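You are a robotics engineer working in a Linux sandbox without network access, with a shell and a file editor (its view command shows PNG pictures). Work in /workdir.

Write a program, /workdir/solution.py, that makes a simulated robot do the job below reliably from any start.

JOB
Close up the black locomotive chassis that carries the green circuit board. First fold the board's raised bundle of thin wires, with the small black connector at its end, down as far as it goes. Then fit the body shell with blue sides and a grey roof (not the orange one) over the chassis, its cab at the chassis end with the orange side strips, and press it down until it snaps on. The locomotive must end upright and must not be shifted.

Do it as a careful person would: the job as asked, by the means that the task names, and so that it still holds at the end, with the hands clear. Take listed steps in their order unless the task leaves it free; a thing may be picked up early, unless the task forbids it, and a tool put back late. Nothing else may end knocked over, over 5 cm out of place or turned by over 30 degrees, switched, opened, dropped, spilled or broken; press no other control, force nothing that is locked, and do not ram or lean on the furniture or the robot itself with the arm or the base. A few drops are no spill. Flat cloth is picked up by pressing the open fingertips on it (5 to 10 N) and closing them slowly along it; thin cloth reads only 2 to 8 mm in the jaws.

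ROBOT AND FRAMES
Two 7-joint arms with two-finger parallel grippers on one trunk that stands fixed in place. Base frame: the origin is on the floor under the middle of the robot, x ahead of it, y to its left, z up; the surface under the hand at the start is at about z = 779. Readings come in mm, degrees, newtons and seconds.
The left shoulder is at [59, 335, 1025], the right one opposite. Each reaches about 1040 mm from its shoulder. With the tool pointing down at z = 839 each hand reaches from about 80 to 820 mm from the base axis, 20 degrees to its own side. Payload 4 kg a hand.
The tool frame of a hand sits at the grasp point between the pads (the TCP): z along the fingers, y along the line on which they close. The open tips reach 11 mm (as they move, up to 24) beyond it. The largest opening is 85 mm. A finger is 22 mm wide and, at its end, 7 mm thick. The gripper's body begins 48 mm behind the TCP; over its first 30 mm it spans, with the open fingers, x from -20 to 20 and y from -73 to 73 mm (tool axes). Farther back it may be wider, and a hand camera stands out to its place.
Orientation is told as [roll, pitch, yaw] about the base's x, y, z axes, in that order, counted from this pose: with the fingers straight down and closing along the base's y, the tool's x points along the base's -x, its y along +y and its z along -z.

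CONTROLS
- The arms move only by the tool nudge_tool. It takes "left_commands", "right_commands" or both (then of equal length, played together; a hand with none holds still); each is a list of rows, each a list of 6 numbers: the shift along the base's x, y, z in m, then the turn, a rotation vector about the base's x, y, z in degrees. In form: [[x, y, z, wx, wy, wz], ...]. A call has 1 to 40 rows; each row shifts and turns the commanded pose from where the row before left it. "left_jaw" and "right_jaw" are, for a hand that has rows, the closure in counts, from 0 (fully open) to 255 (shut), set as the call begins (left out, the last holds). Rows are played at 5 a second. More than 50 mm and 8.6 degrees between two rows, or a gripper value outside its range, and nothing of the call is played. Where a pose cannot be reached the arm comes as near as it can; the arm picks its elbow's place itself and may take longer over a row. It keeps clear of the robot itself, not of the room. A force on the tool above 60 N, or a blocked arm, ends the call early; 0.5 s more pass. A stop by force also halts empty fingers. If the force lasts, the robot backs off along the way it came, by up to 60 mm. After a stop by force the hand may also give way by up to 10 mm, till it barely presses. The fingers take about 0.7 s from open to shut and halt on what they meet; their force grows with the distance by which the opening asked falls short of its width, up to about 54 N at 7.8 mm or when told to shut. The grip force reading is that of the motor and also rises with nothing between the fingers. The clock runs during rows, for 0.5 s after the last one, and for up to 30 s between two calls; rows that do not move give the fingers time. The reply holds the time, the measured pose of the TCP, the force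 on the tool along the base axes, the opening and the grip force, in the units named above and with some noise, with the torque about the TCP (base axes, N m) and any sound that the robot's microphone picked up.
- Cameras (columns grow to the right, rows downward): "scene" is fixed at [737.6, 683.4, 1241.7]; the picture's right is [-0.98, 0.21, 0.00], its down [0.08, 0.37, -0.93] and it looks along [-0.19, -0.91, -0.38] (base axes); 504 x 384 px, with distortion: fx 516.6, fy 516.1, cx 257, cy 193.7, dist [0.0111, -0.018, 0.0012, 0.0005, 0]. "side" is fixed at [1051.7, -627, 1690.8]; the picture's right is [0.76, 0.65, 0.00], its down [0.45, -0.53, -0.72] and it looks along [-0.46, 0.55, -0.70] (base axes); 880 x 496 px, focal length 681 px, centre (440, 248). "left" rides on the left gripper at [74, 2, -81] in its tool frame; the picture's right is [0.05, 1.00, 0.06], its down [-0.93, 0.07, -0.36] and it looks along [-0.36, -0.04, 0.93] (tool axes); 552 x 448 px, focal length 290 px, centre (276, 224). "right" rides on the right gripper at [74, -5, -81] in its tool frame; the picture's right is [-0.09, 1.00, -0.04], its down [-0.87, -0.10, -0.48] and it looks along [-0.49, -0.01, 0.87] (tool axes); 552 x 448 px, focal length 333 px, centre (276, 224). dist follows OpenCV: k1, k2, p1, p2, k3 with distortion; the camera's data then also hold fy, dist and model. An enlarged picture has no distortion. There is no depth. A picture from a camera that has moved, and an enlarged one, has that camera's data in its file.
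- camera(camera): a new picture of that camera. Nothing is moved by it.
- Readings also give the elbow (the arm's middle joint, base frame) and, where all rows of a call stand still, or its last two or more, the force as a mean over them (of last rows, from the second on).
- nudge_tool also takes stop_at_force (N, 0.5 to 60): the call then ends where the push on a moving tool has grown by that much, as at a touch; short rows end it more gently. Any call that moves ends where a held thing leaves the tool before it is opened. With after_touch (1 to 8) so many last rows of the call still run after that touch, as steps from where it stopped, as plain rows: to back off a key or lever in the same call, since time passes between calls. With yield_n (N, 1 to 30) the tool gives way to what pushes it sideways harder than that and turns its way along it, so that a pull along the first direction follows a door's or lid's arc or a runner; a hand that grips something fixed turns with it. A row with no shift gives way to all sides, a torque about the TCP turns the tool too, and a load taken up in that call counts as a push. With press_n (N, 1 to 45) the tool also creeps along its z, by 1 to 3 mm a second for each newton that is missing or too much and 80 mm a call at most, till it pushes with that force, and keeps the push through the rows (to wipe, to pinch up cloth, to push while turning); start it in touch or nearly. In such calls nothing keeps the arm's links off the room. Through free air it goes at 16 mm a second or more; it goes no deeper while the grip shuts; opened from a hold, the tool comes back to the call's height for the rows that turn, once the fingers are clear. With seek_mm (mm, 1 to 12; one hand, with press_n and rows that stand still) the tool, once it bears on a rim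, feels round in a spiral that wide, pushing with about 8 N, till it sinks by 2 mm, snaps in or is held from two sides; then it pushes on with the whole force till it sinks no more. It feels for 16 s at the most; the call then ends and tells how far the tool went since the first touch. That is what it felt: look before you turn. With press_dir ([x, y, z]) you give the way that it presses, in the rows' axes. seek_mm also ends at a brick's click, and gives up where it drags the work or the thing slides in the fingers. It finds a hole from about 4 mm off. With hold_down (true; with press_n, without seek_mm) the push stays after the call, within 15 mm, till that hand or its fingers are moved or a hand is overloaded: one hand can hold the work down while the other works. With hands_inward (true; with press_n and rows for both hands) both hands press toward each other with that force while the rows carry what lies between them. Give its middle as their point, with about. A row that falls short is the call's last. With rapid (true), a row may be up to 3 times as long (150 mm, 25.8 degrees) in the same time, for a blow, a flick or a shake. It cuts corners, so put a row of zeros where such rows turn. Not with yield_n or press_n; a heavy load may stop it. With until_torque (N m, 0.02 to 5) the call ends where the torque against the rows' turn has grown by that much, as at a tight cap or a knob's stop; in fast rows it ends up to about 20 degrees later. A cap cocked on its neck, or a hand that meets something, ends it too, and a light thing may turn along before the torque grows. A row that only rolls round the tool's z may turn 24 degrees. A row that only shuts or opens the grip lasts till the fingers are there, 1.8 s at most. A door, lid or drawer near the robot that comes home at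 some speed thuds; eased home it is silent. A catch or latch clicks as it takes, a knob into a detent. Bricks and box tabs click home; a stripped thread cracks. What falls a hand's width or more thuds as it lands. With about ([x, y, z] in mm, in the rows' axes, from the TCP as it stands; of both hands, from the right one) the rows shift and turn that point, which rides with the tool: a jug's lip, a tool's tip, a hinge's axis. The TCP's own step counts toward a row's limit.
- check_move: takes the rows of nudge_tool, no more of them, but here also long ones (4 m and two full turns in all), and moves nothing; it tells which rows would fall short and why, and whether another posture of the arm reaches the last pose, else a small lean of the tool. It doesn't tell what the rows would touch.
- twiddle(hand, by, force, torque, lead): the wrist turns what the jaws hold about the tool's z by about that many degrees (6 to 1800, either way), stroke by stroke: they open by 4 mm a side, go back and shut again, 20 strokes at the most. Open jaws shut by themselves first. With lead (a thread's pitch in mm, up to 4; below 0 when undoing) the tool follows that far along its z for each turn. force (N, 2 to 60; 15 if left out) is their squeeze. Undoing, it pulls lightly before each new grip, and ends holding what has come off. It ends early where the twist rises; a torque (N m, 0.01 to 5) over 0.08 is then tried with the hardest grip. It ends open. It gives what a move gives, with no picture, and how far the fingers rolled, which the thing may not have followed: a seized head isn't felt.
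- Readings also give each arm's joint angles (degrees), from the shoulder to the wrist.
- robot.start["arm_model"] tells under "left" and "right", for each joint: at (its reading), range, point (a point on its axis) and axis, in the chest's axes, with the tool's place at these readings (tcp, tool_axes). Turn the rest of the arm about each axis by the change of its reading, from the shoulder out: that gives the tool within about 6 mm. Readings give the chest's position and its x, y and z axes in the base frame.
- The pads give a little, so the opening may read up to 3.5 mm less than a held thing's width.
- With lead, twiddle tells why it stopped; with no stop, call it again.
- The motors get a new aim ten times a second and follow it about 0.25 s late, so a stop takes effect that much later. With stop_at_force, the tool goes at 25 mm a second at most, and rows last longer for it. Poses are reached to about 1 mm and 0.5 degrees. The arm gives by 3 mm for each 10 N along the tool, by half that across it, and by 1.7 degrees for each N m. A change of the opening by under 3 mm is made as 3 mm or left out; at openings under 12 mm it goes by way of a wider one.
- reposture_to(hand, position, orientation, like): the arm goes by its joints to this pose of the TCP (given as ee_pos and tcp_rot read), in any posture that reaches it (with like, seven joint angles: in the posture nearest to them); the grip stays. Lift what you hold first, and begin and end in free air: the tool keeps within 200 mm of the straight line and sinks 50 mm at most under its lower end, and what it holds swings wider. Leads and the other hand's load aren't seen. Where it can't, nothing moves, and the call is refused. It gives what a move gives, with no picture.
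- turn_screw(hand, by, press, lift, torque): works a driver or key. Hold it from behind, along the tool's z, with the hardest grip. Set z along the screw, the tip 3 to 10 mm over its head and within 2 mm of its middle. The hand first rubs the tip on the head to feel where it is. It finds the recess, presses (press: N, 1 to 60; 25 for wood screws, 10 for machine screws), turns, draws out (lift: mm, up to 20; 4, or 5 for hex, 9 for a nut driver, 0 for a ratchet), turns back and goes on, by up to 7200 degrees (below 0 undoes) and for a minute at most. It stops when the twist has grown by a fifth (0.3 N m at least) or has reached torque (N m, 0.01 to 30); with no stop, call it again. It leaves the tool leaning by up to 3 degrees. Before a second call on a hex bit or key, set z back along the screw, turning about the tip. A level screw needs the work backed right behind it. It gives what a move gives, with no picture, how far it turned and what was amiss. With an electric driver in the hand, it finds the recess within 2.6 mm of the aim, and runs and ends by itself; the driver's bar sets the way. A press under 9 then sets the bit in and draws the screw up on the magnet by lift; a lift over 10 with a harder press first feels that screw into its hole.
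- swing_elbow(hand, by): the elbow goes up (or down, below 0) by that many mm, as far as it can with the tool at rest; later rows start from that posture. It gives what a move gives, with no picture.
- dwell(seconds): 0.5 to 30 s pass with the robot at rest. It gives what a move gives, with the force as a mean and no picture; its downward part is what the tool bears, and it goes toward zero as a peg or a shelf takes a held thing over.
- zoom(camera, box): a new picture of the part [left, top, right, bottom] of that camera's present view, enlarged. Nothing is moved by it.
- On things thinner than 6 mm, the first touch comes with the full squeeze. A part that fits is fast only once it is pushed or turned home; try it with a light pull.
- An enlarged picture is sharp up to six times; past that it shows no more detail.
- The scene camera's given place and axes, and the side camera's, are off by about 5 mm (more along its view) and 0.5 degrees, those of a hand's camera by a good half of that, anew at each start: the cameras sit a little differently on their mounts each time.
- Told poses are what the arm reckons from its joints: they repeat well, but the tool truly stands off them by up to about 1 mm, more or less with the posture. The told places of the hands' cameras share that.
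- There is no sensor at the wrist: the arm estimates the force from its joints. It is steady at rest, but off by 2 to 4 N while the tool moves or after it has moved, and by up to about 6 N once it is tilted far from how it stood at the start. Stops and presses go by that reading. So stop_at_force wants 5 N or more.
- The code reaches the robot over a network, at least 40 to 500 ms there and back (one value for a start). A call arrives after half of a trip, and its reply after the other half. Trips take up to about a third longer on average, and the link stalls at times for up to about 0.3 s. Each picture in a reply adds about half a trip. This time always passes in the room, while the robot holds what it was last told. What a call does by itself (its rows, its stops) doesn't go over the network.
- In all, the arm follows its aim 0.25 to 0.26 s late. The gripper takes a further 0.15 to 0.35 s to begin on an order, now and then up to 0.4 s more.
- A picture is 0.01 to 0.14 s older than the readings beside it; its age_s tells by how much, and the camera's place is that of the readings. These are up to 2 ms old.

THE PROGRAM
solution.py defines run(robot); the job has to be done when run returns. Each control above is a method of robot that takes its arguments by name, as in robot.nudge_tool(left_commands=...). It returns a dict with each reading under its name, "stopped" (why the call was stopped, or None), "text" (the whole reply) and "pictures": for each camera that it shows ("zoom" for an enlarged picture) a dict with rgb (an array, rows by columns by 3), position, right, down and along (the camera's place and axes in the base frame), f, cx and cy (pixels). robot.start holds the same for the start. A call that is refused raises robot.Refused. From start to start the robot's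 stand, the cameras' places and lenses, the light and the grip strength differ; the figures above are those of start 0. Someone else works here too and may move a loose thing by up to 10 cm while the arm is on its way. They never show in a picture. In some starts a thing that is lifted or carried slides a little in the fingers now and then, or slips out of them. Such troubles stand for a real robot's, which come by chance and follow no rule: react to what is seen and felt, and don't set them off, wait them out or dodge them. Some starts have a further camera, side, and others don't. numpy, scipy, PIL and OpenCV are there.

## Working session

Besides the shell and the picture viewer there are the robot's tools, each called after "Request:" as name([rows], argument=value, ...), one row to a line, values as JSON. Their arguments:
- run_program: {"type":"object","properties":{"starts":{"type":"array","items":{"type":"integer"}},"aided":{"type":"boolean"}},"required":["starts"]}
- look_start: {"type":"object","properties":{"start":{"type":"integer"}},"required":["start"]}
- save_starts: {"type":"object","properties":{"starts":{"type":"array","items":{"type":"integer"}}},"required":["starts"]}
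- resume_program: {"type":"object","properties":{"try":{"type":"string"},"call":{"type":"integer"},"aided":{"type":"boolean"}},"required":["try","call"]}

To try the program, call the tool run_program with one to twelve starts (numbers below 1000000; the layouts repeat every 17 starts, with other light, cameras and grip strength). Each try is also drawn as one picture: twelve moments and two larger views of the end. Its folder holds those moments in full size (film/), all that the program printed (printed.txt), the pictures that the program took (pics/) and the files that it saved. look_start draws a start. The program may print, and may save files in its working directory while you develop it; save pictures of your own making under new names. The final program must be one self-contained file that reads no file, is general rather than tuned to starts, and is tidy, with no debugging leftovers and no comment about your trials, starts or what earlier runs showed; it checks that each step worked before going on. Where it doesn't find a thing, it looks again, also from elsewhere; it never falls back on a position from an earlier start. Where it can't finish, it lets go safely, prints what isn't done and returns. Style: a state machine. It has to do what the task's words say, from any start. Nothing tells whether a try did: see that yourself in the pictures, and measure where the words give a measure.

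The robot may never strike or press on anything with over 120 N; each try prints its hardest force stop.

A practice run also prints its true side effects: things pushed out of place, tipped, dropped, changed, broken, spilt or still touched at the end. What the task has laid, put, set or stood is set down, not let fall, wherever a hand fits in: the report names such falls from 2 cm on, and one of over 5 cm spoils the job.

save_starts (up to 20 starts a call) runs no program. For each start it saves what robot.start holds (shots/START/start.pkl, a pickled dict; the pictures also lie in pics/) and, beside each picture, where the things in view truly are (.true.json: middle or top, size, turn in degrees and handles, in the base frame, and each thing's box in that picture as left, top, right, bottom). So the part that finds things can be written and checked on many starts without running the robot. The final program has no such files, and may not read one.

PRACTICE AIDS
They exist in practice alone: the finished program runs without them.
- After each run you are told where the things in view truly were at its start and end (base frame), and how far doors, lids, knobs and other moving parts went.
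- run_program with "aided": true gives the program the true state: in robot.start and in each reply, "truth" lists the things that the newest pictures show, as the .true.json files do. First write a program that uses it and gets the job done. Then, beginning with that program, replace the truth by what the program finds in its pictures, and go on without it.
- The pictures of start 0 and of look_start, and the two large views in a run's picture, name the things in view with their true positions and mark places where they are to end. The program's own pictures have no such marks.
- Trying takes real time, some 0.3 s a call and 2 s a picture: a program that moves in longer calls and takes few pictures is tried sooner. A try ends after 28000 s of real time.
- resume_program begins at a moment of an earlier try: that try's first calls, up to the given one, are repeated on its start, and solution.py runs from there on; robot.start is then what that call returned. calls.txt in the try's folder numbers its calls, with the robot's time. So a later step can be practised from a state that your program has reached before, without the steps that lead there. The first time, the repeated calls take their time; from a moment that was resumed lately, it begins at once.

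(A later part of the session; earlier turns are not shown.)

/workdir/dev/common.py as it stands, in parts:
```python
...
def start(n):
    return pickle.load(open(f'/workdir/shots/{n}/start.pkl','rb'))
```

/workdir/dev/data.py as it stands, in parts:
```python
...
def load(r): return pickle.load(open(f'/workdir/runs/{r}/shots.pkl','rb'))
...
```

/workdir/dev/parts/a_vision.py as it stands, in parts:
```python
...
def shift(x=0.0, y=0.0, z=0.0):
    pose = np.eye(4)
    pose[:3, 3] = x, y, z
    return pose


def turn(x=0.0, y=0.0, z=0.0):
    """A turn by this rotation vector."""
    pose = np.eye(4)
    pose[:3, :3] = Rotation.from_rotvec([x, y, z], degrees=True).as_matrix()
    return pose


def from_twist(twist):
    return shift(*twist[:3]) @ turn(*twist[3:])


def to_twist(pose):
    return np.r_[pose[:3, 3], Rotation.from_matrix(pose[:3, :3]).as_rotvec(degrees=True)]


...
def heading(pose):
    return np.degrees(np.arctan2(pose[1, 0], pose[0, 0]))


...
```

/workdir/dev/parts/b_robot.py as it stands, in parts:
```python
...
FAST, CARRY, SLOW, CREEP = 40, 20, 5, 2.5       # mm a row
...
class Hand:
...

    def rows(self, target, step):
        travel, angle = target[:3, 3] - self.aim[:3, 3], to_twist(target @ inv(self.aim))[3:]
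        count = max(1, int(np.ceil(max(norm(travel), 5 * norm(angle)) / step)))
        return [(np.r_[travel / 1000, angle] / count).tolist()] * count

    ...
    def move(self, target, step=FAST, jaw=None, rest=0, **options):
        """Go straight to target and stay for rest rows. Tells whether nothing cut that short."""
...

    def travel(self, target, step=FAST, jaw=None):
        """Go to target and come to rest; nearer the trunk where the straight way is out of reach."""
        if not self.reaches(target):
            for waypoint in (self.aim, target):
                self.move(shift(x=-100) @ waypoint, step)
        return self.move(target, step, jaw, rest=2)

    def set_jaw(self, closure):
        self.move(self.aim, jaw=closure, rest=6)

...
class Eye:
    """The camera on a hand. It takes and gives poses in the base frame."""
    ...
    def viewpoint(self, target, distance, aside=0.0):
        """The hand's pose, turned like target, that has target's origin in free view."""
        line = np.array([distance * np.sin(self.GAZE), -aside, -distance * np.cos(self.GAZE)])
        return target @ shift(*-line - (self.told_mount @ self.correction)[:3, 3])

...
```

Request:
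resume_program(try="runs/014_start8", call=203)

```text
start 8: the program ran to its end; ended at 331 s after 69 calls; force stops 0; side effects: none; picture: runs/016_start8/film.png
truly, at the start (base frame, mm): wire harness middle [788.0, 41.0, 854.0], turned to -40.0 degrees (shut -100.0, open 0.0); locomotive chassis middle [796.0, -9.0, 824.0], turned -78.0 degrees; blue spare shell middle [599.0, -74.0, 802.0], turned -71.0 degrees
truly, at the end (base frame, mm): locomotive chassis middle [797.0, -10.0, 824.0], turned -78.0 degrees; sound decoder middle [796.0, -7.0, 844.0], turned -78.0 degrees; blue spare shell middle [796.0, -9.0, 840.0], turned -79.0 degrees; motor flywheel middle [796.0, -5.0, 828.0], turned to 1.4 degrees (shut 0.0, open 360.0); five-pin plug middle [820.0, 44.0, 842.0], turned -61.0 degrees; harness socket middle [787.0, 51.0, 837.0], turned to -25.0 degrees (shut -25.0, open 90.0); rear lamp lead middle [850.0, 31.0, 847.0]; speaker lead middle [855.0, 29.0, 848.0]; locomotive shell middle [859.0, 34.0, 848.0], turned -80.0 degrees; boxed speaker middle [878.0, -29.0, 842.0], turned -80.0 degrees; front truck middle [783.0, 58.0, 811.0], turned to -0.0 degrees (shut 0.0, open 4.0); rear truck swivel middle [809.0, -70.0, 814.0], turned to -0.0 degrees (shut 0.0, open 9.0); wedge foam cradle middle [847.0, 32.0, 810.0]; rear truck middle [810.0, -73.0, 810.0], turned to 0.0 degrees (shut 0.0, open 4.0); roller stand middle [786.0, 41.0, 793.0], turned -78.0 degrees; roller stand middle [780.0, 71.0, 793.0], turned -78.0 degrees
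truly, parts that move: wire harness turns from -100 (shut) to 0 (open) degrees: -40 at the start, -99 to -40 on the way, -99 at the end; kitchen scale tare button slides from 0 (shut) to 2 (open) mm: -0 at the start, -0 to -0 on the way, -0 at the end; harness socket turns from -25 (shut) to 90 (open) degrees: -25 at the start, -25 to -25 on the way, -25 at the end; motor flywheel turns from 0 (shut) to 360 (open) degrees: 0 at the start, 0 to 1.6 on the way, 1.4 at the end; front truck turns from 0 (shut) to 4 (open) degrees: -0 at the start, -0 to 0.1 on the way, -0 at the end; rear truck swivel turns from 0 (shut) to 9 (open) degrees: -0 at the start, -0 to 0.3 on the way, -0 at the end; rear truck turns from 0 (shut) to 4 (open) degrees: 0 at the start, 0 to 0.1 on the way, 0 at the end; rear coupler turns from 0 (shut) to 18 (open) degrees: 0 at the start, 0 to 0 on the way, 0 at the end
[462.1, 305.2, 1146.2] [464.1, 317.0, 1144.1] [2.8, 74.2, -43.7, 29.1, 6.0, 63.2, 66.5] F [-1.   1.3 22.8] off [ -4.    0.4 -22. ] rot [-0.94 -0.9   0.07] k 1.02
[]
[472.9, 322.9, 1105.9] [475.0, 337.9, 1096.8] [0.3, 80.9, -78.1, 27.7, 43.3, 67.8, 56.9] F [-0.6  0.4 19.9] off [ -1.8  -0.5 -18.6] rot [-0.75 -0.86  0.17] k 1.06
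[]
[477.0, 324.9, 1080.1] [478.9, 340.8, 1065.0] [0.3, 85.4, -98.7, 28.3, 64.8, 72.0, 53.0] F [-0.2  0.9 22.7] off [ -0.7   1.8 -22. ] rot [-0.85 -0.87 -0.03] k 1.03
[]
[480.0, 307.0, 1043.0] [481.0, 323.1, 1020.2] [3.2, 91.3, -129.4, 29.0, 95.3, 80.4, 50.7] F [-1.4  0.1 18.9] off [  0.1   2.5 -22. ] rot [-1.16 -0.85 -0.19] k 0.85
[]
[476.1, 266.9, 1017.0] [479.1, 301.1, 1002.1] [6.3, 93.6, -147.5, 29.0, 113.0, 85.7, 51.6] F [-2.4  0.9 17.6] off [ -0.3   1.3 -21.9] rot [-0.93 -0.97 -0.26] k 0.80
```

```bash
cd /workdir && sed 's/  */ /g' runs/014_start12/log.txt | grep -v -e 'stopped in row' -e 'measure SHELL 5' | sed 's/shell \[.*//' | sed -n '1,/FIND_SHELL/p' | cut -c1-130;  sed 's/  */ /g' runs/014_start12/log.txt | grep -v -e 'stopped in row' -e 'measure SHELL 5' -e 'held True' | sed 's/shell \[.*//' | sed -n '/SCAN 0.6/,/PRESS/p' | cut -c1-130; for r in runs/01[234]_*; do echo $r; sed 's/  */ /g' $r/log.txt | sed -n '/FOLD_H/,/FIND_SHELL/p' | grep -e 'mv ' -e CHECK_H -e 'harness angle' | sed 's/shell \[.*//; s/== CHECK_HARNESS t .* |//' | awk '/mv/{n++; if(n%2==1 && $2=="True") next} {printf "%s", $0} /angle/{print ""}'; done
```

```text
== CLEAR_THE_WAY t 0.0 shot 0 | harness -40.0 -25.0 
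== FIND_CHASSIS t 3.5 shot 0 | harness -40.0 -25.0 
 search 0.58@[656, 175, 814] 0.58@[657, 175, 813] 0.44@[572, 413, 813] 0.42@[583, 386, 800] 0.38@[726, 238, 828]
 measure CHASSIS 17 [ 1.68 -7.23 -9.35 0.13 -0.09 1.84]
== SURVEY_CHASSIS t 7.0 shot 5 | harness -40.0 -25.0 
 measure CHASSIS 17 [ 0.92 0.87 1.50 -0.19 -0.01 -0.06]
 calib [-2.21 -3.93 -1.57 -0.07 -0.08 0.07] [ 655.94 173.58 808.41 0.00 0.00 109.69] 1.3
 measure CHASSIS 17 [-1.60 0.27 0.01 -0.22 -0.11 0.07]
 calib [-3.10 -1.93 -3.28 -0.02 -0.05 -0.02] [ 656.04 172.67 810.86 0.00 0.00 109.79] 1.5
 measure CHASSIS 15 [ 0.49 0.22 -0.19 0.14 -0.13 0.07]
 calib [-2.93 -1.98 -3.40 0.03 -0.05 -0.01] [ 655.70 172.77 810.79 0.00 0.00 109.78] 1.5
== CHECK_HARNESS t 34.4 shot 14 | harness -40.0 -25.0 
 measure CHASSIS 9 [-0.38 0.07 0.68 0.00 -0.00 0.03]
 harness angle -41.5
== FOLD_HARNESS t 39.5 shot 15 | harness -40.0 -25.0 
 mv True [59.19 -1.67 30.01] [ 1.11 -1.04 -1.20]
 mv True [57.36 -1.75 23.91] [ 1.48 -0.32 -1.30]
== CHECK_HARNESS t 46.5 shot 15 | harness -86.7 -62.0 
 measure CHASSIS 9 [-0.12 -0.24 0.20 0.00 0.01 -0.02]
 harness angle -86.0
== FOLD_HARNESS t 47.9 shot 16 | harness -86.7 -62.0 
 mv True [59.51 -0.93 29.41] [ 1.37 -2.40 -2.10]
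 mv False [56.18 -1.55 21.71] [ 1.54 -1.93 -0.60]
== CHECK_HARNESS t 55.4 shot 16 | harness -96.2 -34.0 
 measure CHASSIS 9 [-0.08 -0.08 -0.03 0.00 0.01 -0.10]
 harness angle -95.0
== FIND_SHELL t 56.8 shot 17 | harness -96.2 -34.0 
SCAN 0.6 [ 0.32 28.57 -0.06 -0.04] True [ 0.06 9.52 0.03] [-0.41 9.05 0.06]
== LOWER_SHELL t 196.2 shot 34 | harness -96.2 -33.5 
 settled [-0.00 -0.21 34.75 0.01 -0.20 0.03]
 mv False [ 0.26 0.13 3.08 -0.06 -0.40 0.10] [-0.44 -1.22 -2.50]
== LOWER_SHELL t 217.9 shot 36 | harness -96.2 -33.5 
 settled [-0.00 0.20 34.54 0.09 0.16 0.01]
 mv False [-0.45 -0.20 25.63 0.02 0.16 0.08] [-0.66 -2.74 -4.30]
== SIGHT_SEAT t 228.9 shot 38 | harness -96.2 -33.5 
 measure CHASSIS 16 [ 0.15 -0.21 0.10 0.01 -0.03 0.32]
== LOWER_SHELL t 235.2 shot 42 | harness -96.2 -33.5 
 settled [ 0.19 0.60 35.08 0.18 0.22 0.10]
 mv False [ 0.22 0.76 7.06 0.18 -0.38 0.20] [-0.80 -2.48 -2.40]
== LOWER_SHELL t 250.7 shot 44 | harness -96.2 -33.5 
 settled [ 0.32 -0.24 34.75 0.19 0.09 0.03]
 mv False [-0.25 -0.31 26.85 0.26 0.09 -0.04] [ 1.54 -2.80 -2.80]
== SIGHT_SEAT t 263.2 shot 46 | harness -96.2 -33.5 
 measure CHASSIS 16 [-0.10 0.24 -0.04 0.01 -0.08 -0.02]
== LOWER_SHELL t 269.7 shot 50 | harness -96.2 -33.5 
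 settled [-0.28 -0.31 35.13 -0.32 0.10 0.03]
 mv False [ 0.26 0.25 9.60 -0.33 -0.40 0.03] [ 0.28 -1.27 -3.30]
== LOWER_SHELL t 285.3 shot 52 | harness -96.2 -33.5 
 settled [-0.06 0.86 35.18 0.05 0.27 0.29]
 mv False [-0.31 0.28 6.49 0.05 -0.43 0.29] [ 1.79 -0.33 -0.20]
== SIGHT_SEAT t 305.1 shot 54 | harness -96.2 -33.5 
 measure CHASSIS 16 [-0.02 -0.07 -0.06 0.03 -0.03 0.03]
== LOWER_SHELL t 310.6 shot 58 | harness -96.2 -33.5 
 settled [-0.03 0.10 34.83 -0.11 -0.15 -0.26]
 mv False [ 0.05 -0.34 3.17 -0.19 -0.45 -0.30] [ 1.72 -1.69 -3.30]
== PRESS_SHELL t 335.2 shot 60 | harness -96.2 -33.5 
runs/012_start4
 mv True [57.87 -2.52 23.65] [-0.98 0.54 1.10] harness -93.7 -25.0  harness angle -92.5
 mv True [56.44 -2.21 21.97] [-0.09 0.03 3.20] harness -99.6 -23.1  harness angle -98.0
runs/012_start6
 mv True [56.61 -2.52 24.55] [ 1.32 -1.08 0.60] harness -94.4 -28.1  harness angle -93.5
 mv True [56.13 -1.92 23.11] [ 1.42 -1.43 -0.90] harness -98.8 -26.1  harness angle -97.5
 mv True [56.12 -2.44 22.88] [ 1.42 1.10 1.20] harness -99.0 -25.6  harness angle -97.5
 mv True [56.09 -2.52 22.51] [ 1.61 -0.86 1.80] harness -99.1 -25.1  harness angle -98.0
runs/013_start0
 mv True [57.99 -1.99 24.65] [-0.38 -1.14 -0.30] harness -93.7 -26.1  harness angle -92.5
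 mv True [57.10 -2.14 22.99] [-1.23 -0.86 -0.20] harness -98.8 -25.8  harness angle -97.5
runs/013_start10
 mv True [57.09 -2.09 25.05] [-0.78 -1.54 1.10] harness -89.7 -25.0  harness angle -89.0
 mv True [56.15 -1.70 22.13] [-0.68 -1.57 0.90] harness -99.0 -25.0  harness angle -97.5
runs/013_start11
 mv True [57.31 -1.96 25.74] [ 1.55 0.85 1.30] harness -84.1 -28.3  harness angle -84.0
 mv True [56.28 -2.07 21.65] [-0.32 0.32 1.90] harness -96.4 -25.8  harness angle -95.0
 mv True [56.16 -2.17 20.96] [ 1.04 -0.67 2.60] harness -100.0 -21.7  harness angle -98.5
runs/013_start5
 mv True [57.08 -2.19 25.28] [-0.85 -2.89 0.00] harness -89.8 -31.5  harness angle -89.5
 mv True [55.78 -1.94 22.06] [ 0.47 -0.19 1.40] harness -99.1 -25.5  harness angle -98.0
runs/013_start8
 mv True [57.81 -0.54 25.05] [-0.60 -0.90 -2.90] harness -88.0 -25.0  harness angle -87.0
 mv True [57.00 -0.80 21.69] [ 1.18 0.27 -1.80] harness -98.9 -25.0  harness angle -97.5
runs/013_start9
 mv True [56.56 -2.38 25.81] [-2.33 -2.83 1.20]== CHECK_HARNESS t 52.6 shot 15  harness angle -87.0
 mv True [55.36 -2.20 21.88] [-1.64 -1.66 1.80]== CHECK_HARNESS t 63.2 shot 16  harness angle -98.5
runs/014_start12
 mv True [57.36 -1.75 23.91] [ 1.48 -0.32 -1.30] harness -86.7 -62.0  harness angle -86.0
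 mv False [56.18 -1.55 21.71] [ 1.54 -1.93 -0.60] harness -96.2 -34.0  harness angle -95.0
runs/014_start13
 mv True [59.07 -1.35 24.06] [-0.48 1.57 1.90] harness -88.2 -25.0  harness angle -87.5
 mv True [57.27 -1.10 20.56] [ 1.02 0.15 3.10] harness -100.9 -18.8  harness angle -99.5
runs/014_start14
 mv True [57.53 -2.61 24.70] [-0.30 0.04 -0.90] harness -91.6 -25.0  harness angle -91.0
 mv True [56.97 -2.54 22.42] [ 0.20 1.59 0.90] harness -98.9 -25.0  harness angle -97.5
runs/014_start8
 mv True [58.39 -1.38 25.63] [-1.28 -0.76 -3.00] harness -86.8 -25.0  harness angle -86.0
 mv True [56.96 -0.99 21.40] [-0.87 1.71 -1.40] harness -98.9 -25.0  harness angle -97.5
```

```bash
cd /workdir/dev && awk '$2>79 && $2<88' ../runs/013_start5/calls.txt | tr '\n' ';'; awk '$2>5 && $2<24' ../runs/014_start12/calls.txt | tr '\n' ';'; cat parts/a_vision.py parts/b_robot.py > ../solution.py && cat >> ../solution.py <<'E'

def run(robot):
    np.set_printoptions(precision=2, suppress=True, linewidth=200)
    h = Hand(robot, 'left'); top = shift(z=25) @ h.pose; R = turn(z=heading(top))[:3, :3]
    def miss(): return np.r_[R.T @ (h.pose - h.aim)[:3, 3], R.T @ to_twist(h.pose @ inv(h.aim))[3:]]
    for name, pre, kw in (('plain', shift(z=7), {}), ('guard', shift(z=7), dict(stop_at_force=9)), ('from+y', shift(*R @ [0, 20, 0]), {}), ('from-y', shift(*R @ [0, -20, 0]), {})):
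        m = []
        for _ in range(10):
            h.move(pre @ top); h.move(top, CREEP); h.move(shift(z=-10) @ top, CREEP, **kw); m.append(miss())
        m = np.array(m); print(name, 'mean', m.mean(0), 'sd', m.std(0), 'y', m[:, 1], 'yaw', m[:, 5])
E
```

```text
61 80.5 s nudge_tool;62 81.8 s nudge_tool;63 81.9 s zoom;64 82.8 s nudge_tool;65 84.0 s nudge_tool;66 86.2 s nudge_tool;67 86.2 s zoom;68 87.4 s nudge_tool;3 7.0 s nudge_tool;4 7.2 s camera;5 18.3 s zoom;6 19.1 s zoom;7 19.3 s zoom;8 19.5 s zoom;9 20.0 s check_move;10 20.1 s check_move;11 20.2 s check_move;12 20.4 s check_move;13 20.5 s check_move;14 20.6 s check_move;15 22.9 s nudge_tool;16 23.0 s zoom;17 23.2 s zoom;18 23.4 s zoom;19 23.9 s check_move;
```

Request:
resume_program(try="runs/013_start5", call=62)

```text
start 5: the program ran to its end; ended at 251 s after 120 calls; force stops 0; side effects: spare shell is still touched; picture: runs/017_start5/film.png
truly, at the start (base frame, mm): wire harness middle [748.0, 67.0, 849.0], turned to -40.0 degrees (shut -100.0, open 0.0); locomotive chassis middle [756.0, 17.0, 818.0], turned -79.0 degrees; blue spare shell middle [549.0, -44.0, 796.0], turned -75.0 degrees; steel probe middle [645.0, -2.0, 781.0], turned -70.0 degrees; rear coupler middle [775.0, -88.0, 806.0], turned to 0.0 degrees (shut 0.0, open 18.0); rear truck swivel middle [767.0, -44.0, 809.0], turned to -0.0 degrees (shut 0.0, open 9.0); rear truck middle [767.0, -46.0, 805.0], turned to 0.0 degrees (shut 0.0, open 4.0); sound decoder middle [755.0, 20.0, 838.0], turned -79.0 degrees; roller stand middle [770.0, -59.0, 787.0], turned -79.0 degrees; motor flywheel middle [755.0, 22.0, 822.0], turned to 0.0 degrees (shut 0.0, open 360.0); roller stand middle [764.0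, -28.0, 787.0], turned -79.0 degrees; harness socket middle [746.0, 80.0, 855.0], turned to -25.0 degrees (shut -25.0, open 90.0); front truck swivel middle [743.0, 83.0, 809.0], turned to -0.0 degrees (shut 0.0, open 9.0); five-pin plug middle [780.0, 69.0, 836.0], turned -62.0 degrees; boxed speaker middle [837.0, -4.0, 836.0], turned -81.0 degrees; front truck middle [743.0, 85.0, 805.0], turned to -0.0 degrees (shut 0.0, open 4.0)
truly, at the end (base frame, mm): wire harness middle [749.0, 66.0, 839.0], turned to -99.1 degrees (shut -100.0, open 0.0); locomotive chassis middle [756.0, 17.0, 818.0], turned -79.0 degrees; blue spare shell middle [756.0, 18.0, 892.0], turned -79.0 degrees; sound decoder middle [755.0, 20.0, 838.0], turned -79.0 degrees; motor flywheel middle [755.0, 22.0, 822.0], turned to -0.0 degrees (shut 0.0, open 360.0); five-pin plug middle [780.0, 69.0, 836.0], turned -62.0 degrees; rear lamp lead middle [810.0, 56.0, 841.0]; harness socket middle [747.0, 78.0, 831.0], turned to -25.5 degrees (shut -25.0, open 90.0); locomotive shell middle [819.0, 59.0, 842.0], turned -81.0 degrees; rear truck middle [767.0, -46.0, 805.0], turned to 0.0 degrees (shut 0.0, open 4.0); wedge foam cradle middle [807.0, 57.0, 804.0]; front truck middle [743.0, 85.0, 805.0], turned to -0.0 degrees (shut 0.0, open 4.0); roller stand middle [764.0, -28.0, 787.0], turned -79.0 degrees; roller stand middle [770.0, -59.0, 787.0], turned -79.0 degrees; rear coupler middle [775.0, -88.0, 806.0], turned to 0.0 degrees (shut 0.0, open 18.0); steel probe middle [645.0, -2.0, 781.0], turned -70.0 degrees
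truly, parts that move: wire harness turns from -100 (shut) to 0 (open) degrees: -40 at the start, -100.5 to -40 on the way, -99.1 at the end; rear coupler turns from 0 (shut) to 18 (open) degrees: 0 at the start, 0 to 0 on the way, 0 at the end; rear truck swivel turns from 0 (shut) to 9 (open) degrees: -0 at the start, -0 to -0 on the way, 0 at the end; rear truck turns from 0 (shut) to 4 (open) degrees: 0 at the start, 0 to 0 on the way, 0 at the end; motor flywheel turns from 0 (shut) to 360 (open) degrees: 0 at the start, 0 to 0 on the way, -0 at the end; harness socket turns from -25 (shut) to 90 (open) degrees: -25 at the start, -31.5 to -21.9 on the way, -25.5 at the end; front truck swivel turns from 0 (shut) to 9 (open) degrees: -0 at the start, -0 to -0 on the way, 0 at the end; front truck turns from 0 (shut) to 4 (open) degrees: -0 at the start, -0 to -0 on the way, -0 at the end
plain mean [ 0.35 -0.22  0.25  0.08  0.   -0.03] sd [0.34 0.23 0.33 0.03 0.   0.03] y [-0.2  -0.25 -0.4  -0.14 -0.54 -0.19 -0.33  0.18 -0.49  0.16] yaw [-0.    0.06 -0.04 -0.04 -0.04 -0.04 -0.04 -0.04 -0.04 -0.04]
guard mean [ 0.38 -0.25  1.31  0.09  0.   -0.01] sd [0.2  0.26 0.29 0.   0.   0.05] y [-0.06 -0.49 -0.47  0.02 -0.35 -0.27 -0.58  0.16 -0.48  0.06] yaw [-0.04 -0.04 -0.04 -0.04 -0.04 -0.04  0.06 -0.04  0.06  0.06]
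from+y mean [-0.22 -1.22  1.82  0.09  0.    0.05] sd [0.64 0.58 0.34 0.   0.   0.03] y [-0.95 -0.92 -0.8  -0.2  -1.31 -1.31 -1.01 -1.38 -1.87 -2.44] yaw [ 0.06  0.06  0.06  0.06  0.06  0.06 -0.04  0.06  0.06  0.06]
from-y mean [-0.08 -1.    1.83  0.11 -0.01 -0.01] sd [0.42 0.67 0.37 0.14 0.09 0.11] y [-2.34 -1.85 -1.59 -1.09 -0.82 -0.65 -0.65 -0.47 -0.49 -0.07] yaw [-0.   -0.   -0.   -0.   -0.19 -0.19  0.09  0.16  0.1  -0.09]
```

```bash
cd /workdir/dev && python3 - <<'E'
p='parts/b_robot.py'; s=open(p).read()
a=s.index('    def rows(self'); b=s.index('    def travel(')
s=s[:a]+'''    def plan(self, target, step):
        """The rows to target, and where they truly end: the robot takes them to a tenth of
        a mm and of a degree, so each row makes up for the rounding of the one before."""
        travel, angle = target[:3, 3] - self.aim[:3, 3], to_twist(target @ inv(self.aim))[3:]
        count = max(1, int(np.ceil(max(norm(travel), 5 * norm(angle)) / step)))
        rows, end = [], self.aim
        for left in range(count, 0, -1):
            row = np.round(np.r_[target[:3, 3] - end[:3, 3], to_twist(target @ inv(end))[3:]] / left, 1)
            end = shift(*end[:3, 3] + row[:3]) @ turn(*row[3:]) @ shift(*-end[:3, 3]) @ end
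            rows.append(np.r_[row[:3] / 1000, row[3:]].tolist())
        return rows, end

    def reaches(self, target):
        reply = self.robot.check_move(**{self.side + "_commands": self.plan(target, 3 * FAST)[0]})
        return "fall short" not in reply["text"]

    def move(self, target, step=FAST, jaw=None, rest=0, **options):
        """Go straight to target and stay for rest rows. Tells whether nothing cut that short."""
        rows, end = self.plan(target, step)
        rows += [[0.0] * 6] * rest
        if jaw is not None:
            options[self.side + "_jaw"] = jaw
        for first in range(0, len(rows), 40):
            self.reply = self.robot.nudge_tool(**{self.side + "_commands": rows[first:first + 40]}, **options)
            self.sounds += str(self.reply.get("heard", ""))
            if "on the row's line" in self.reply["text"]:
                way = end[:3, 3] - self.aim[:3, 3]
                self.aim = shift(*way * ((self.pose - end)[:3, 3] @ way) / max(way @ way, 0.01)) @ end
                return False
            if self.reply["stopped"] or "out of reach" in self.reply["text"]:
                self.aim = self.pose
                return False
        self.aim = end
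        return True

'''+s[b:]
open(p,'w').write(s)
E
cat parts/a_vision.py parts/b_robot.py > ../solution.py && cat >> ../solution.py <<'E'

def run(robot):
    np.set_printoptions(precision=2, suppress=True, linewidth=200)
    Hand(robot, 'right').move(shift(330, -420, 1100))
    h = Hand(robot, 'left'); eye = Eye(robot, h)
    h.move(eye.viewpoint(shift(700, 50, 816) @ turn(y=-15), 420))
    C = shift(656, 172, 811) @ turn(z=109.8)
    for lean in (25, 39):
        for st in (120, 40):
            print(lean, st, [l for l in robot.check_move(left_commands=h.plan(shift(12, 0, 42) @ C @ shift(-6, 0, 33) @ turn(y=lean), st)[0])['text'].splitlines()])
    rng = np.random.default_rng(0)
    for C in (C, shift(756, 17, 816) @ turn(z=101), shift(613, 57, 816) @ turn(z=103)):
        top = C @ shift(z=80) @ turn(y=28); R = C[:3, :3]
        def miss(): return np.r_[R.T @ (h.pose - h.aim)[:3, 3], R.T @ to_twist(h.pose @ inv(h.aim))[3:]]
        print(h.move(shift(z=20) @ top)); m = []; n = []
        for _ in range(8):
            h.move(shift(z=15) @ top @ from_twist(rng.uniform(-1, 1, 6) * [10, 10, 10, 2, 2, 2])); h.move(top, CREEP); n.append(miss()); h.move(shift(z=-10) @ top, CREEP, stop_at_force=9); m.append(miss())
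        m = np.array(m); n = np.array(n); print('mean', m.mean(0), 'sd', m.std(0), 'y', n[:, 1], m[:, 1], 'yaw', n[:, 5], m[:, 5])
    for d in (0.3, 0.3, 0.3, 0.3, 0.6, 0.6, 0.6):
        h.move(shift(x=d) @ h.aim); print(d, miss())
E
```

```text
(no output)
```

Request:
run_program(starts=[12], aided=true)

```text
start 12: the program ran to its end; ended at 282 s after 103 calls; force stops 0; side effects: none; picture: runs/018_start12/film.png
truly, at the start (base frame, mm): wire harness middle [641.0, 220.0, 844.0], turned to -40.0 degrees (shut -100.0, open 0.0); locomotive chassis middle [656.0, 171.0, 813.0], turned -70.0 degrees; red track feeder middle [519.0, 606.0, 783.0]; track cleaning block middle [621.0, 521.0, 783.0], turned -65.0 degrees; black track feeder middle [534.0, 610.0, 784.0]; blue spare shell middle [479.0, 83.0, 791.0], turned -66.0 degrees; harness socket middle [637.0, 232.0, 850.0], turned to -25.0 degrees (shut -25.0, open 90.0); mixing cup middle [630.0, 622.0, 799.0], turned -101.0 degrees; throttle speed knob middle [535.0, 714.0, 829.0], turned to 0.0 degrees (shut 0.0, open 270.0); front truck middle [633.0, 236.0, 800.0], turned to -0.0 degrees (shut 0.0, open 4.0); roller stand middle [629.0, 248.0, 783.0], turned -70.0 degrees; five-pin plug middle [672.0, 227.0, 832.0], turned -53.0 degrees; steel probe middle [537.0, 140.0, 776.0], turned -50.0 degrees; roller stand middle [639.0, 220.0, 783.0], turned -70.0 degrees; rear lamp lead middle [704.0, 218.0, 836.0]; locomotive shell middle [712.0, 223.0, 838.0], turned -72.0 degrees
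truly, at the end (base frame, mm): wire harness middle [641.0, 220.0, 844.0], turned to -40.0 degrees (shut -100.0, open 0.0); locomotive chassis middle [656.0, 171.0, 813.0], turned -70.0 degrees; blue spare shell middle [479.0, 83.0, 791.0], turned -66.0 degrees; steel probe middle [537.0, 140.0, 776.0], turned -50.0 degrees; rear coupler middle [692.0, 70.0, 801.0], turned to 0.0 degrees (shut 0.0, open 18.0); rear truck swivel middle [677.0, 113.0, 804.0], turned to -0.0 degrees (shut 0.0, open 9.0); rear truck middle [678.0, 111.0, 800.0], turned to 0.0 degrees (shut 0.0, open 4.0); roller stand middle [682.0, 98.0, 783.0], turned -70.0 degrees; sound decoder middle [655.0, 174.0, 833.0], turned -70.0 degrees; roller stand middle [672.0, 128.0, 783.0], turned -70.0 degrees; motor flywheel middle [655.0, 176.0, 818.0], turned to 0.0 degrees (shut 0.0, open 360.0); kitchen scale middle [447.0, -535.0, 782.0], turned -84.0 degrees; kitchen scale tare button middle [368.0, -599.0, 793.0], slid to -0.0 (shut 0.0, open 2.0); harness socket middle [637.0, 232.0, 850.0], turned to -25.0 degrees (shut -25.0, open 90.0); roller stand middle [639.0, 220.0, 783.0], turned -70.0 degrees; front truck middle [633.0, 236.0, 800.0], turned to -0.0 degrees (shut 0.0, open 4.0)
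truly, parts that move: wire harness turns from -100 (shut) to 0 (open) degrees: -40 at the start, -40 to -40 on the way, -40 at the end; harness socket turns from -25 (shut) to 90 (open) degrees: -25 at the start, -25 to -25 on the way, -25 at the end; throttle speed knob turns from 0 (shut) to 270 (open) degrees: 0 at the start, 0 to 0 on the way, 0 at the end; front truck turns from 0 (shut) to 4 (open) degrees: -0 at the start, -0 to -0 on the way, -0 at the end; kitchen scale tare button slides from 0 (shut) to 2 (open) mm: -0 at the start, -0 to -0 on the way, -0 at the end; motor flywheel turns from 0 (shut) to 360 (open) degrees: 0 at the start, 0 to 0 on the way, 0 at the end; rear truck swivel turns from 0 (shut) to 9 (open) degrees: -0 at the start, -0 to -0 on the way, -0 at the end; rear coupler turns from 0 (shut) to 18 (open) degrees: 0 at the start, 0 to 0 on the way, 0 at the end
25 120 ['left hand would fall short: row 1, 2, 3, 4, 5 (row 1: joint 6, 7 at its end (1 is at the shoulder); short by 35.0 mm and 16.0 degrees; another posture of the arm reaches the last pose)']
25 40 ['left hand would fall short: row 2, 3, 4, 5, 6, 7, 8, 9, 10, 11, 12, 13, 14, 15 (row 2: joint 6, 7 at its end (1 is at the shoulder); short by 17.0 mm and 8.0 degrees; another posture of the arm reaches the last pose)']
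39 120 ['left hand would fall short: row 1, 2, 3, 4, 5 (row 1: joint 6, 7 at its end (1 is at the shoulder); short by 36.0 mm and 16.0 degrees; another posture of the arm reaches the last pose)']
39 40 ['left hand would fall short: row 2, 3, 4, 5, 6, 7, 8, 9, 10, 11, 12, 13, 14, 15 (row 2: joint 6, 7 at its end (1 is at the shoulder); short by 17.0 mm and 8.0 degrees; another posture of the arm reaches the last pose)']
False
mean [ -6.69  45.43  -2.1   -6.05   0.48 -16.23] sd [11.6  78.69  3.65 10.48  0.83 28.12] y [  0.     0.   181.47   0.     0.     0.     0.     0.  ] [  0.   180.87 182.56   0.     0.     0.     0.     0.  ] yaw [  0.     0.   -65.42  -0.    -0.     0.     0.     0.  ] [ -0.   -64.82 -65.06   0.     0.     0.    -0.    -0.  ]
False
mean [ 0.  0.  0.  0. -0.  0.] sd [0. 0. 0. 0. 0. 0.] y [0. 0. 0. 0. 0. 0. 0. 0.] [0. 0. 0. 0. 0. 0. 0. 0.] yaw [ 0.  0.  0.  0. -0.  0. -0. -0.] [ 0.  0.  0.  0.  0.  0. -0. -0.]
False
mean [ 0.  0.  0. -0. -0. -0.] sd [0. 0. 0. 0. 0. 0.] y [0. 0. 0. 0. 0. 0. 0. 0.] [0. 0. 0. 0. 0. 0. 0. 0.] yaw [-0.  0. -0. -0. -0. -0.  0.  0.] [-0.  0.  0. -0. -0. -0.  0.  0.]
0.3 [ 0.11  0.49 -0.1   0.    0.   -0.1 ]
0.3 [-0.01  0.41  0.5   0.    0.   -0.1 ]
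0.3 [ 0.16  0.68  0.5  -0.   -0.    0.  ]
0.3 [-0.51  0.02  0.6  -0.   -0.    0.  ]
0.6 [-0.37  0.19  0.6  -0.   -0.    0.  ]
0.6 [-0.23  0.77  0.6  -0.   -0.    0.  ]
0.6 [ 0.3   0.85  0.3  -0.04  0.39 -0.03]
```

```bash
cd /workdir && python3 - <<'E'
import pickle
for k in list(range(17))+[29,30]:
    st=pickle.load(open(f'shots/{k}/start.pkl','rb'))
    print(k,st['left_ee_pos'],st['left_tcp_rot'],[round(a) for a in st['left_joint angles']],'|',st['right_ee_pos'],[round(a) for a in st['right_joint angles']])
print([k for k in st])
for r in ('014_start12','014_start14'):
  s=pickle.load(open(f'runs/{r}/shots.pkl','rb')); last=None
  for x in s[:27]:
    j=[round(a) for a in x['read']['left_joint angles']]
    if j!=last: print(x['tag'],x['read']['left_tcp_rot'],j)
    last=j
E
```

```text
0 [497.0, 220.1, 1058.0] [-0.1, 0.0, 0.0] [-15, 26, -46, 79, 18, 83, 150] | [415.9, -196.6, 1094.5] [-22, 16, -57, 86, 14, 85, 145]
1 [414.4, 199.2, 1120.8] [0.0, 0.0, 0.0] [-10, 12, -37, 82, 7, 88, 152] | [429.8, -162.8, 1093.2] [-5, 17, -40, 82, 11, 85, 145]
2 [477.0, 260.3, 1065.7] [0.0, 0.0, 0.0] [-25, 23, -51, 83, 18, 82, 154] | [447.6, -106.9, 1083.5] [15, 20, -22, 76, 7, 85, 144]
3 [413.7, 200.2, 1113.1] [0.0, 0.0, 0.0] [8, 9, -14, 84, 2, 87, 158] | [445.6, -112.9, 1111.1] [12, 20, -27, 72, 9, 90, 143]
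4 [460.9, 287.6, 1043.9] [-0.1, 0.0, 0.1] [-42, 44, -94, 90, 44, 93, 130] | [445.1, -113.6, 1088.1] [10, 20, -28, 76, 9, 86, 142]
5 [466.3, 279.4, 1087.4] [0.0, -0.1, 0.1] [-40, 32, -80, 82, 31, 91, 142] | [512.0, -180.9, 1028.4] [-8, 30, -43, 78, 20, 80, 145]
6 [475.8, 261.3, 1058.3] [0.1, -0.1, -0.1] [-36, 40, -87, 84, 41, 93, 132] | [438.9, -137.8, 1125.0] [8, 17, -27, 74, 8, 91, 146]
7 [420.2, 186.9, 1104.0] [0.0, 0.1, 0.0] [-6, 13, -36, 84, 8, 86, 151] | [506.3, -198.0, 1043.8] [-17, 32, -58, 78, 27, 84, 140]
8 [413.3, 201.5, 1129.8] [0.0, 0.0, 0.0] [-28, 18, -67, 80, 17, 92, 143] | [414.0, -200.2, 1106.6] [-22, 15, -56, 84, 13, 87, 147]
9 [491.2, 232.8, 1028.3] [-0.1, -0.1, 0.1] [-27, 33, -67, 85, 31, 82, 139] | [428.9, -165.1, 1094.6] [-6, 16, -40, 82, 11, 85, 145]
10 [466.8, 278.6, 1020.1] [0.1, -0.1, 0.1] [-35, 28, -64, 92, 26, 76, 148] | [440.9, -131.4, 1052.5] [1, 21, -38, 84, 13, 79, 140]
11 [411.8, 204.0, 1107.4] [0.0, 0.0, -0.1] [-34, 26, -82, 85, 25, 91, 133] | [521.3, -153.1, 1015.2] [-2, 32, -40, 76, 20, 79, 143]
12 [467.4, 451.2, 1033.8] [0.0, 0.0, 0.0] [21, 22, 54, 90, -18, 77, -145] | [375.3, -25.6, 1059.8] [40, 18, -5, 82, 1, 80, 135]
13 [468.2, 416.2, 1078.7] [0.0, 0.1, -0.2] [11, 15, 32, 84, -8, 83, -159] | [375.5, -22.9, 1015.9] [41, 20, -4, 88, 1, 72, 135]
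14 [410.4, 206.6, 1118.4] [0.0, 0.0, 0.0] [-12, 11, -39, 84, 7, 88, 154] | [493.2, -227.7, 1059.4] [-18, 26, -50, 80, 20, 83, 149]
15 [410.2, 207.8, 1109.4] [0.0, -0.1, 0.0] [-12, 11, -39, 85, 7, 86, 154] | [450.6, -91.4, 1055.2] [14, 23, -26, 79, 10, 81, 140]
16 [395.5, 234.6, 1107.8] [0.0, 0.0, 0.0] [129, -28, 81, 92, 28, 93, 132] | [455.1, -68.0, 1033.4] [7, 30, -45, 78, 21, 80, 129]
29 [450.4, 415.1, 1104.4] [0.0, 0.0, 0.1] [20, 13, 42, 84, -9, 87, -158] | [375.9, -11.0, 1040.9] [45, 20, 0, 83, 0, 77, 135]
30 [432.6, 330.2, 1083.5] [0.0, -0.1, 0.1] [120, -35, 82, 92, 34, 93, 142] | [374.9, -32.3, 1041.2] [39, 18, -5, 86, 2, 76, 135]
['stopped', 'text', 'time', 'left_ee_pos', 'left_tcp_rot', 'left_force', 'left_moment', 'left_width', 'left_finger_force', 'left_joint angles', 'left_elbow', 'right_ee_pos', 'right_tcp_rot', 'right_force', 'right_moment', 'right_width', 'right_finger_force', 'right_joint angles', 'right_elbow', 'chest position', 'chest axes', 'pictures', 'arm_model']
FIND_CHASSIS [0.1, -15.1, 0.0] [68, 52, 101, 62, -60, 100, -176]
SURVEY_CHASSIS [0.3, -29.7, 19.8] [71, 71, 101, 97, -74, 68, -170]
SURVEY_CHASSIS [-38.9, -24.1, 38.3] [55, 58, 87, 126, -111, 76, -129]
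SURVEY_CHASSIS [0.1, 50.0, 109.9] [-58, 68, -73, 108, -153, -30, -120]
CHECK_HARNESS [-0.1, -29.9, 19.9] [-12, 44, -55, 100, -104, -58, -97]
CHECK_HARNESS [-0.1, -29.9, 19.9] [-12, 44, -55, 100, -103, -58, -97]
CHECK_HARNESS [0.3, -30.0, 19.6] [-11, 43, -54, 100, -104, -57, -96]
FIND_SHELL [0.0, -15.2, 0.0] [-52, 22, -112, 110, -145, -74, -69]
PICK_SHELL [-0.2, 49.8, 114.0] [-32, 50, -57, 128, -158, 9, -140]
PICK_SHELL [-0.2, 49.8, 114.0] [-25, 57, -45, 129, -152, 20, -139]
SIGHT_SEAT [-0.3, 49.8, 109.5] [-59, 69, -76, 110, -146, -30, -127]
SIGHT_SEAT [-0.4, 47.6, 109.2] [-40, 70, -72, 88, -148, -36, -129]
FIND_CHASSIS [0.0, -15.0, 0.1] [15, 32, -35, 58, 28, 84, 135]
SURVEY_CHASSIS [0.2, -30.0, 7.0] [29, 48, -22, 63, 47, 57, 110]
SURVEY_CHASSIS [-39.1, -24.3, 25.8] [4, 39, -24, 99, 47, 2, 99]
SURVEY_CHASSIS [-0.2, 24.8, 97.3] [1, 50, -34, 70, 5, 52, 59]
CHECK_HARNESS [-0.1, -29.9, 7.0] [21, 48, -26, 68, 51, 53, 111]
FIND_SHELL [0.0, -15.3, 0.0] [26, 23, -40, 79, 29, 77, 112]
PICK_SHELL [-0.1, 25.1, 114.1] [23, 39, -19, 90, -1, 30, 31]
PICK_SHELL [0.0, 24.9, 114.1] [23, 46, -18, 93, 0, 21, 32]
SIGHT_SEAT [0.0, 24.9, 97.1] [3, 50, -31, 70, 1, 52, 61]
SIGHT_SEAT [-0.1, 25.0, 96.9] [13, 66, -27, 31, 3, 72, 60]
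```

```bash
cd /workdir/dev && python3 - <<'E'
p='parts/b_robot.py'; s=open(p).read()
s=s.replace('''    def set_jaw(self, closure):''','''    def take_posture(self, position, yaw, joints):
        """Point straight down at position, with the arm near these joint angles."""
        target = shift(*position) @ turn(z=yaw)
        try:
            self.reply = self.robot.reposture_to(hand=self.side, position=position,
                                                 orientation=[0, 0, yaw], like=joints)
        except self.robot.Refused:
            self.move(shift(*position - self.aim[:3, 3]) @ self.aim)
            return False
        self.aim = self.pose if self.reply["stopped"] else target
        return not self.reply["stopped"]

    def set_jaw(self, closure):''')
open(p,'w').write(s)
E
cat parts/a_vision.py parts/b_robot.py > ../solution.py && cat >> ../solution.py <<'E'

def run(robot):
    np.set_printoptions(precision=2, suppress=True, linewidth=200)
    r = Hand(robot, 'right'); h = Hand(robot, 'left')
    print(r.take_posture([330, -420, 1100], -165, [-45, 10, -30, 95, 0, 80, 30]), r.reply['right_joint angles'], r.reply['time'])
    print(h.take_posture([470, 200, 1100], 20, [-10, 20, -30, 80, 10, 85, 130]), h.reply['left_joint angles'], h.reply['time'])
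    eye = Eye(robot, Hand(robot, 'left'))
    h.move(eye.viewpoint(shift(700, 50, 816) @ turn(y=-15), 420))
    C = shift(656, 172, 811) @ turn(z=109.8)
    rng = np.random.default_rng(0)
    for C in (C, shift(756, 17, 816) @ turn(z=101), shift(613, 57, 816) @ turn(z=103)):
        top = C @ shift(z=110) @ turn(y=33); R = C[:3, :3]
        def miss(): return np.r_[R.T @ (h.pose - h.aim)[:3, 3], R.T @ to_twist(h.pose @ inv(h.aim))[3:]]
        print(h.move(shift(z=20) @ top), h.reply['left_joint angles']); m = []; n = []
        for _ in range(8):
            h.move(shift(z=15) @ top @ from_twist(rng.uniform(-1, 1, 6) * [10, 10, 10, 2, 2, 2])); h.move(top, CREEP); n.append(miss()); h.move(shift(z=-10) @ top, CREEP, stop_at_force=9); m.append(miss())
        m = np.array(m); n = np.array(n); print('mean', m.mean(0), 'sd', m.std(0), '\n y', n[:, 1], m[:, 1], '\n yaw', n[:, 5], m[:, 5])
    for d in (0.3, 0.3, 0.3, 0.3, 0.6, 0.6, 0.6):
        h.move(shift(x=d) @ h.aim); print(d, miss())
E
```

```text
(no output)
```

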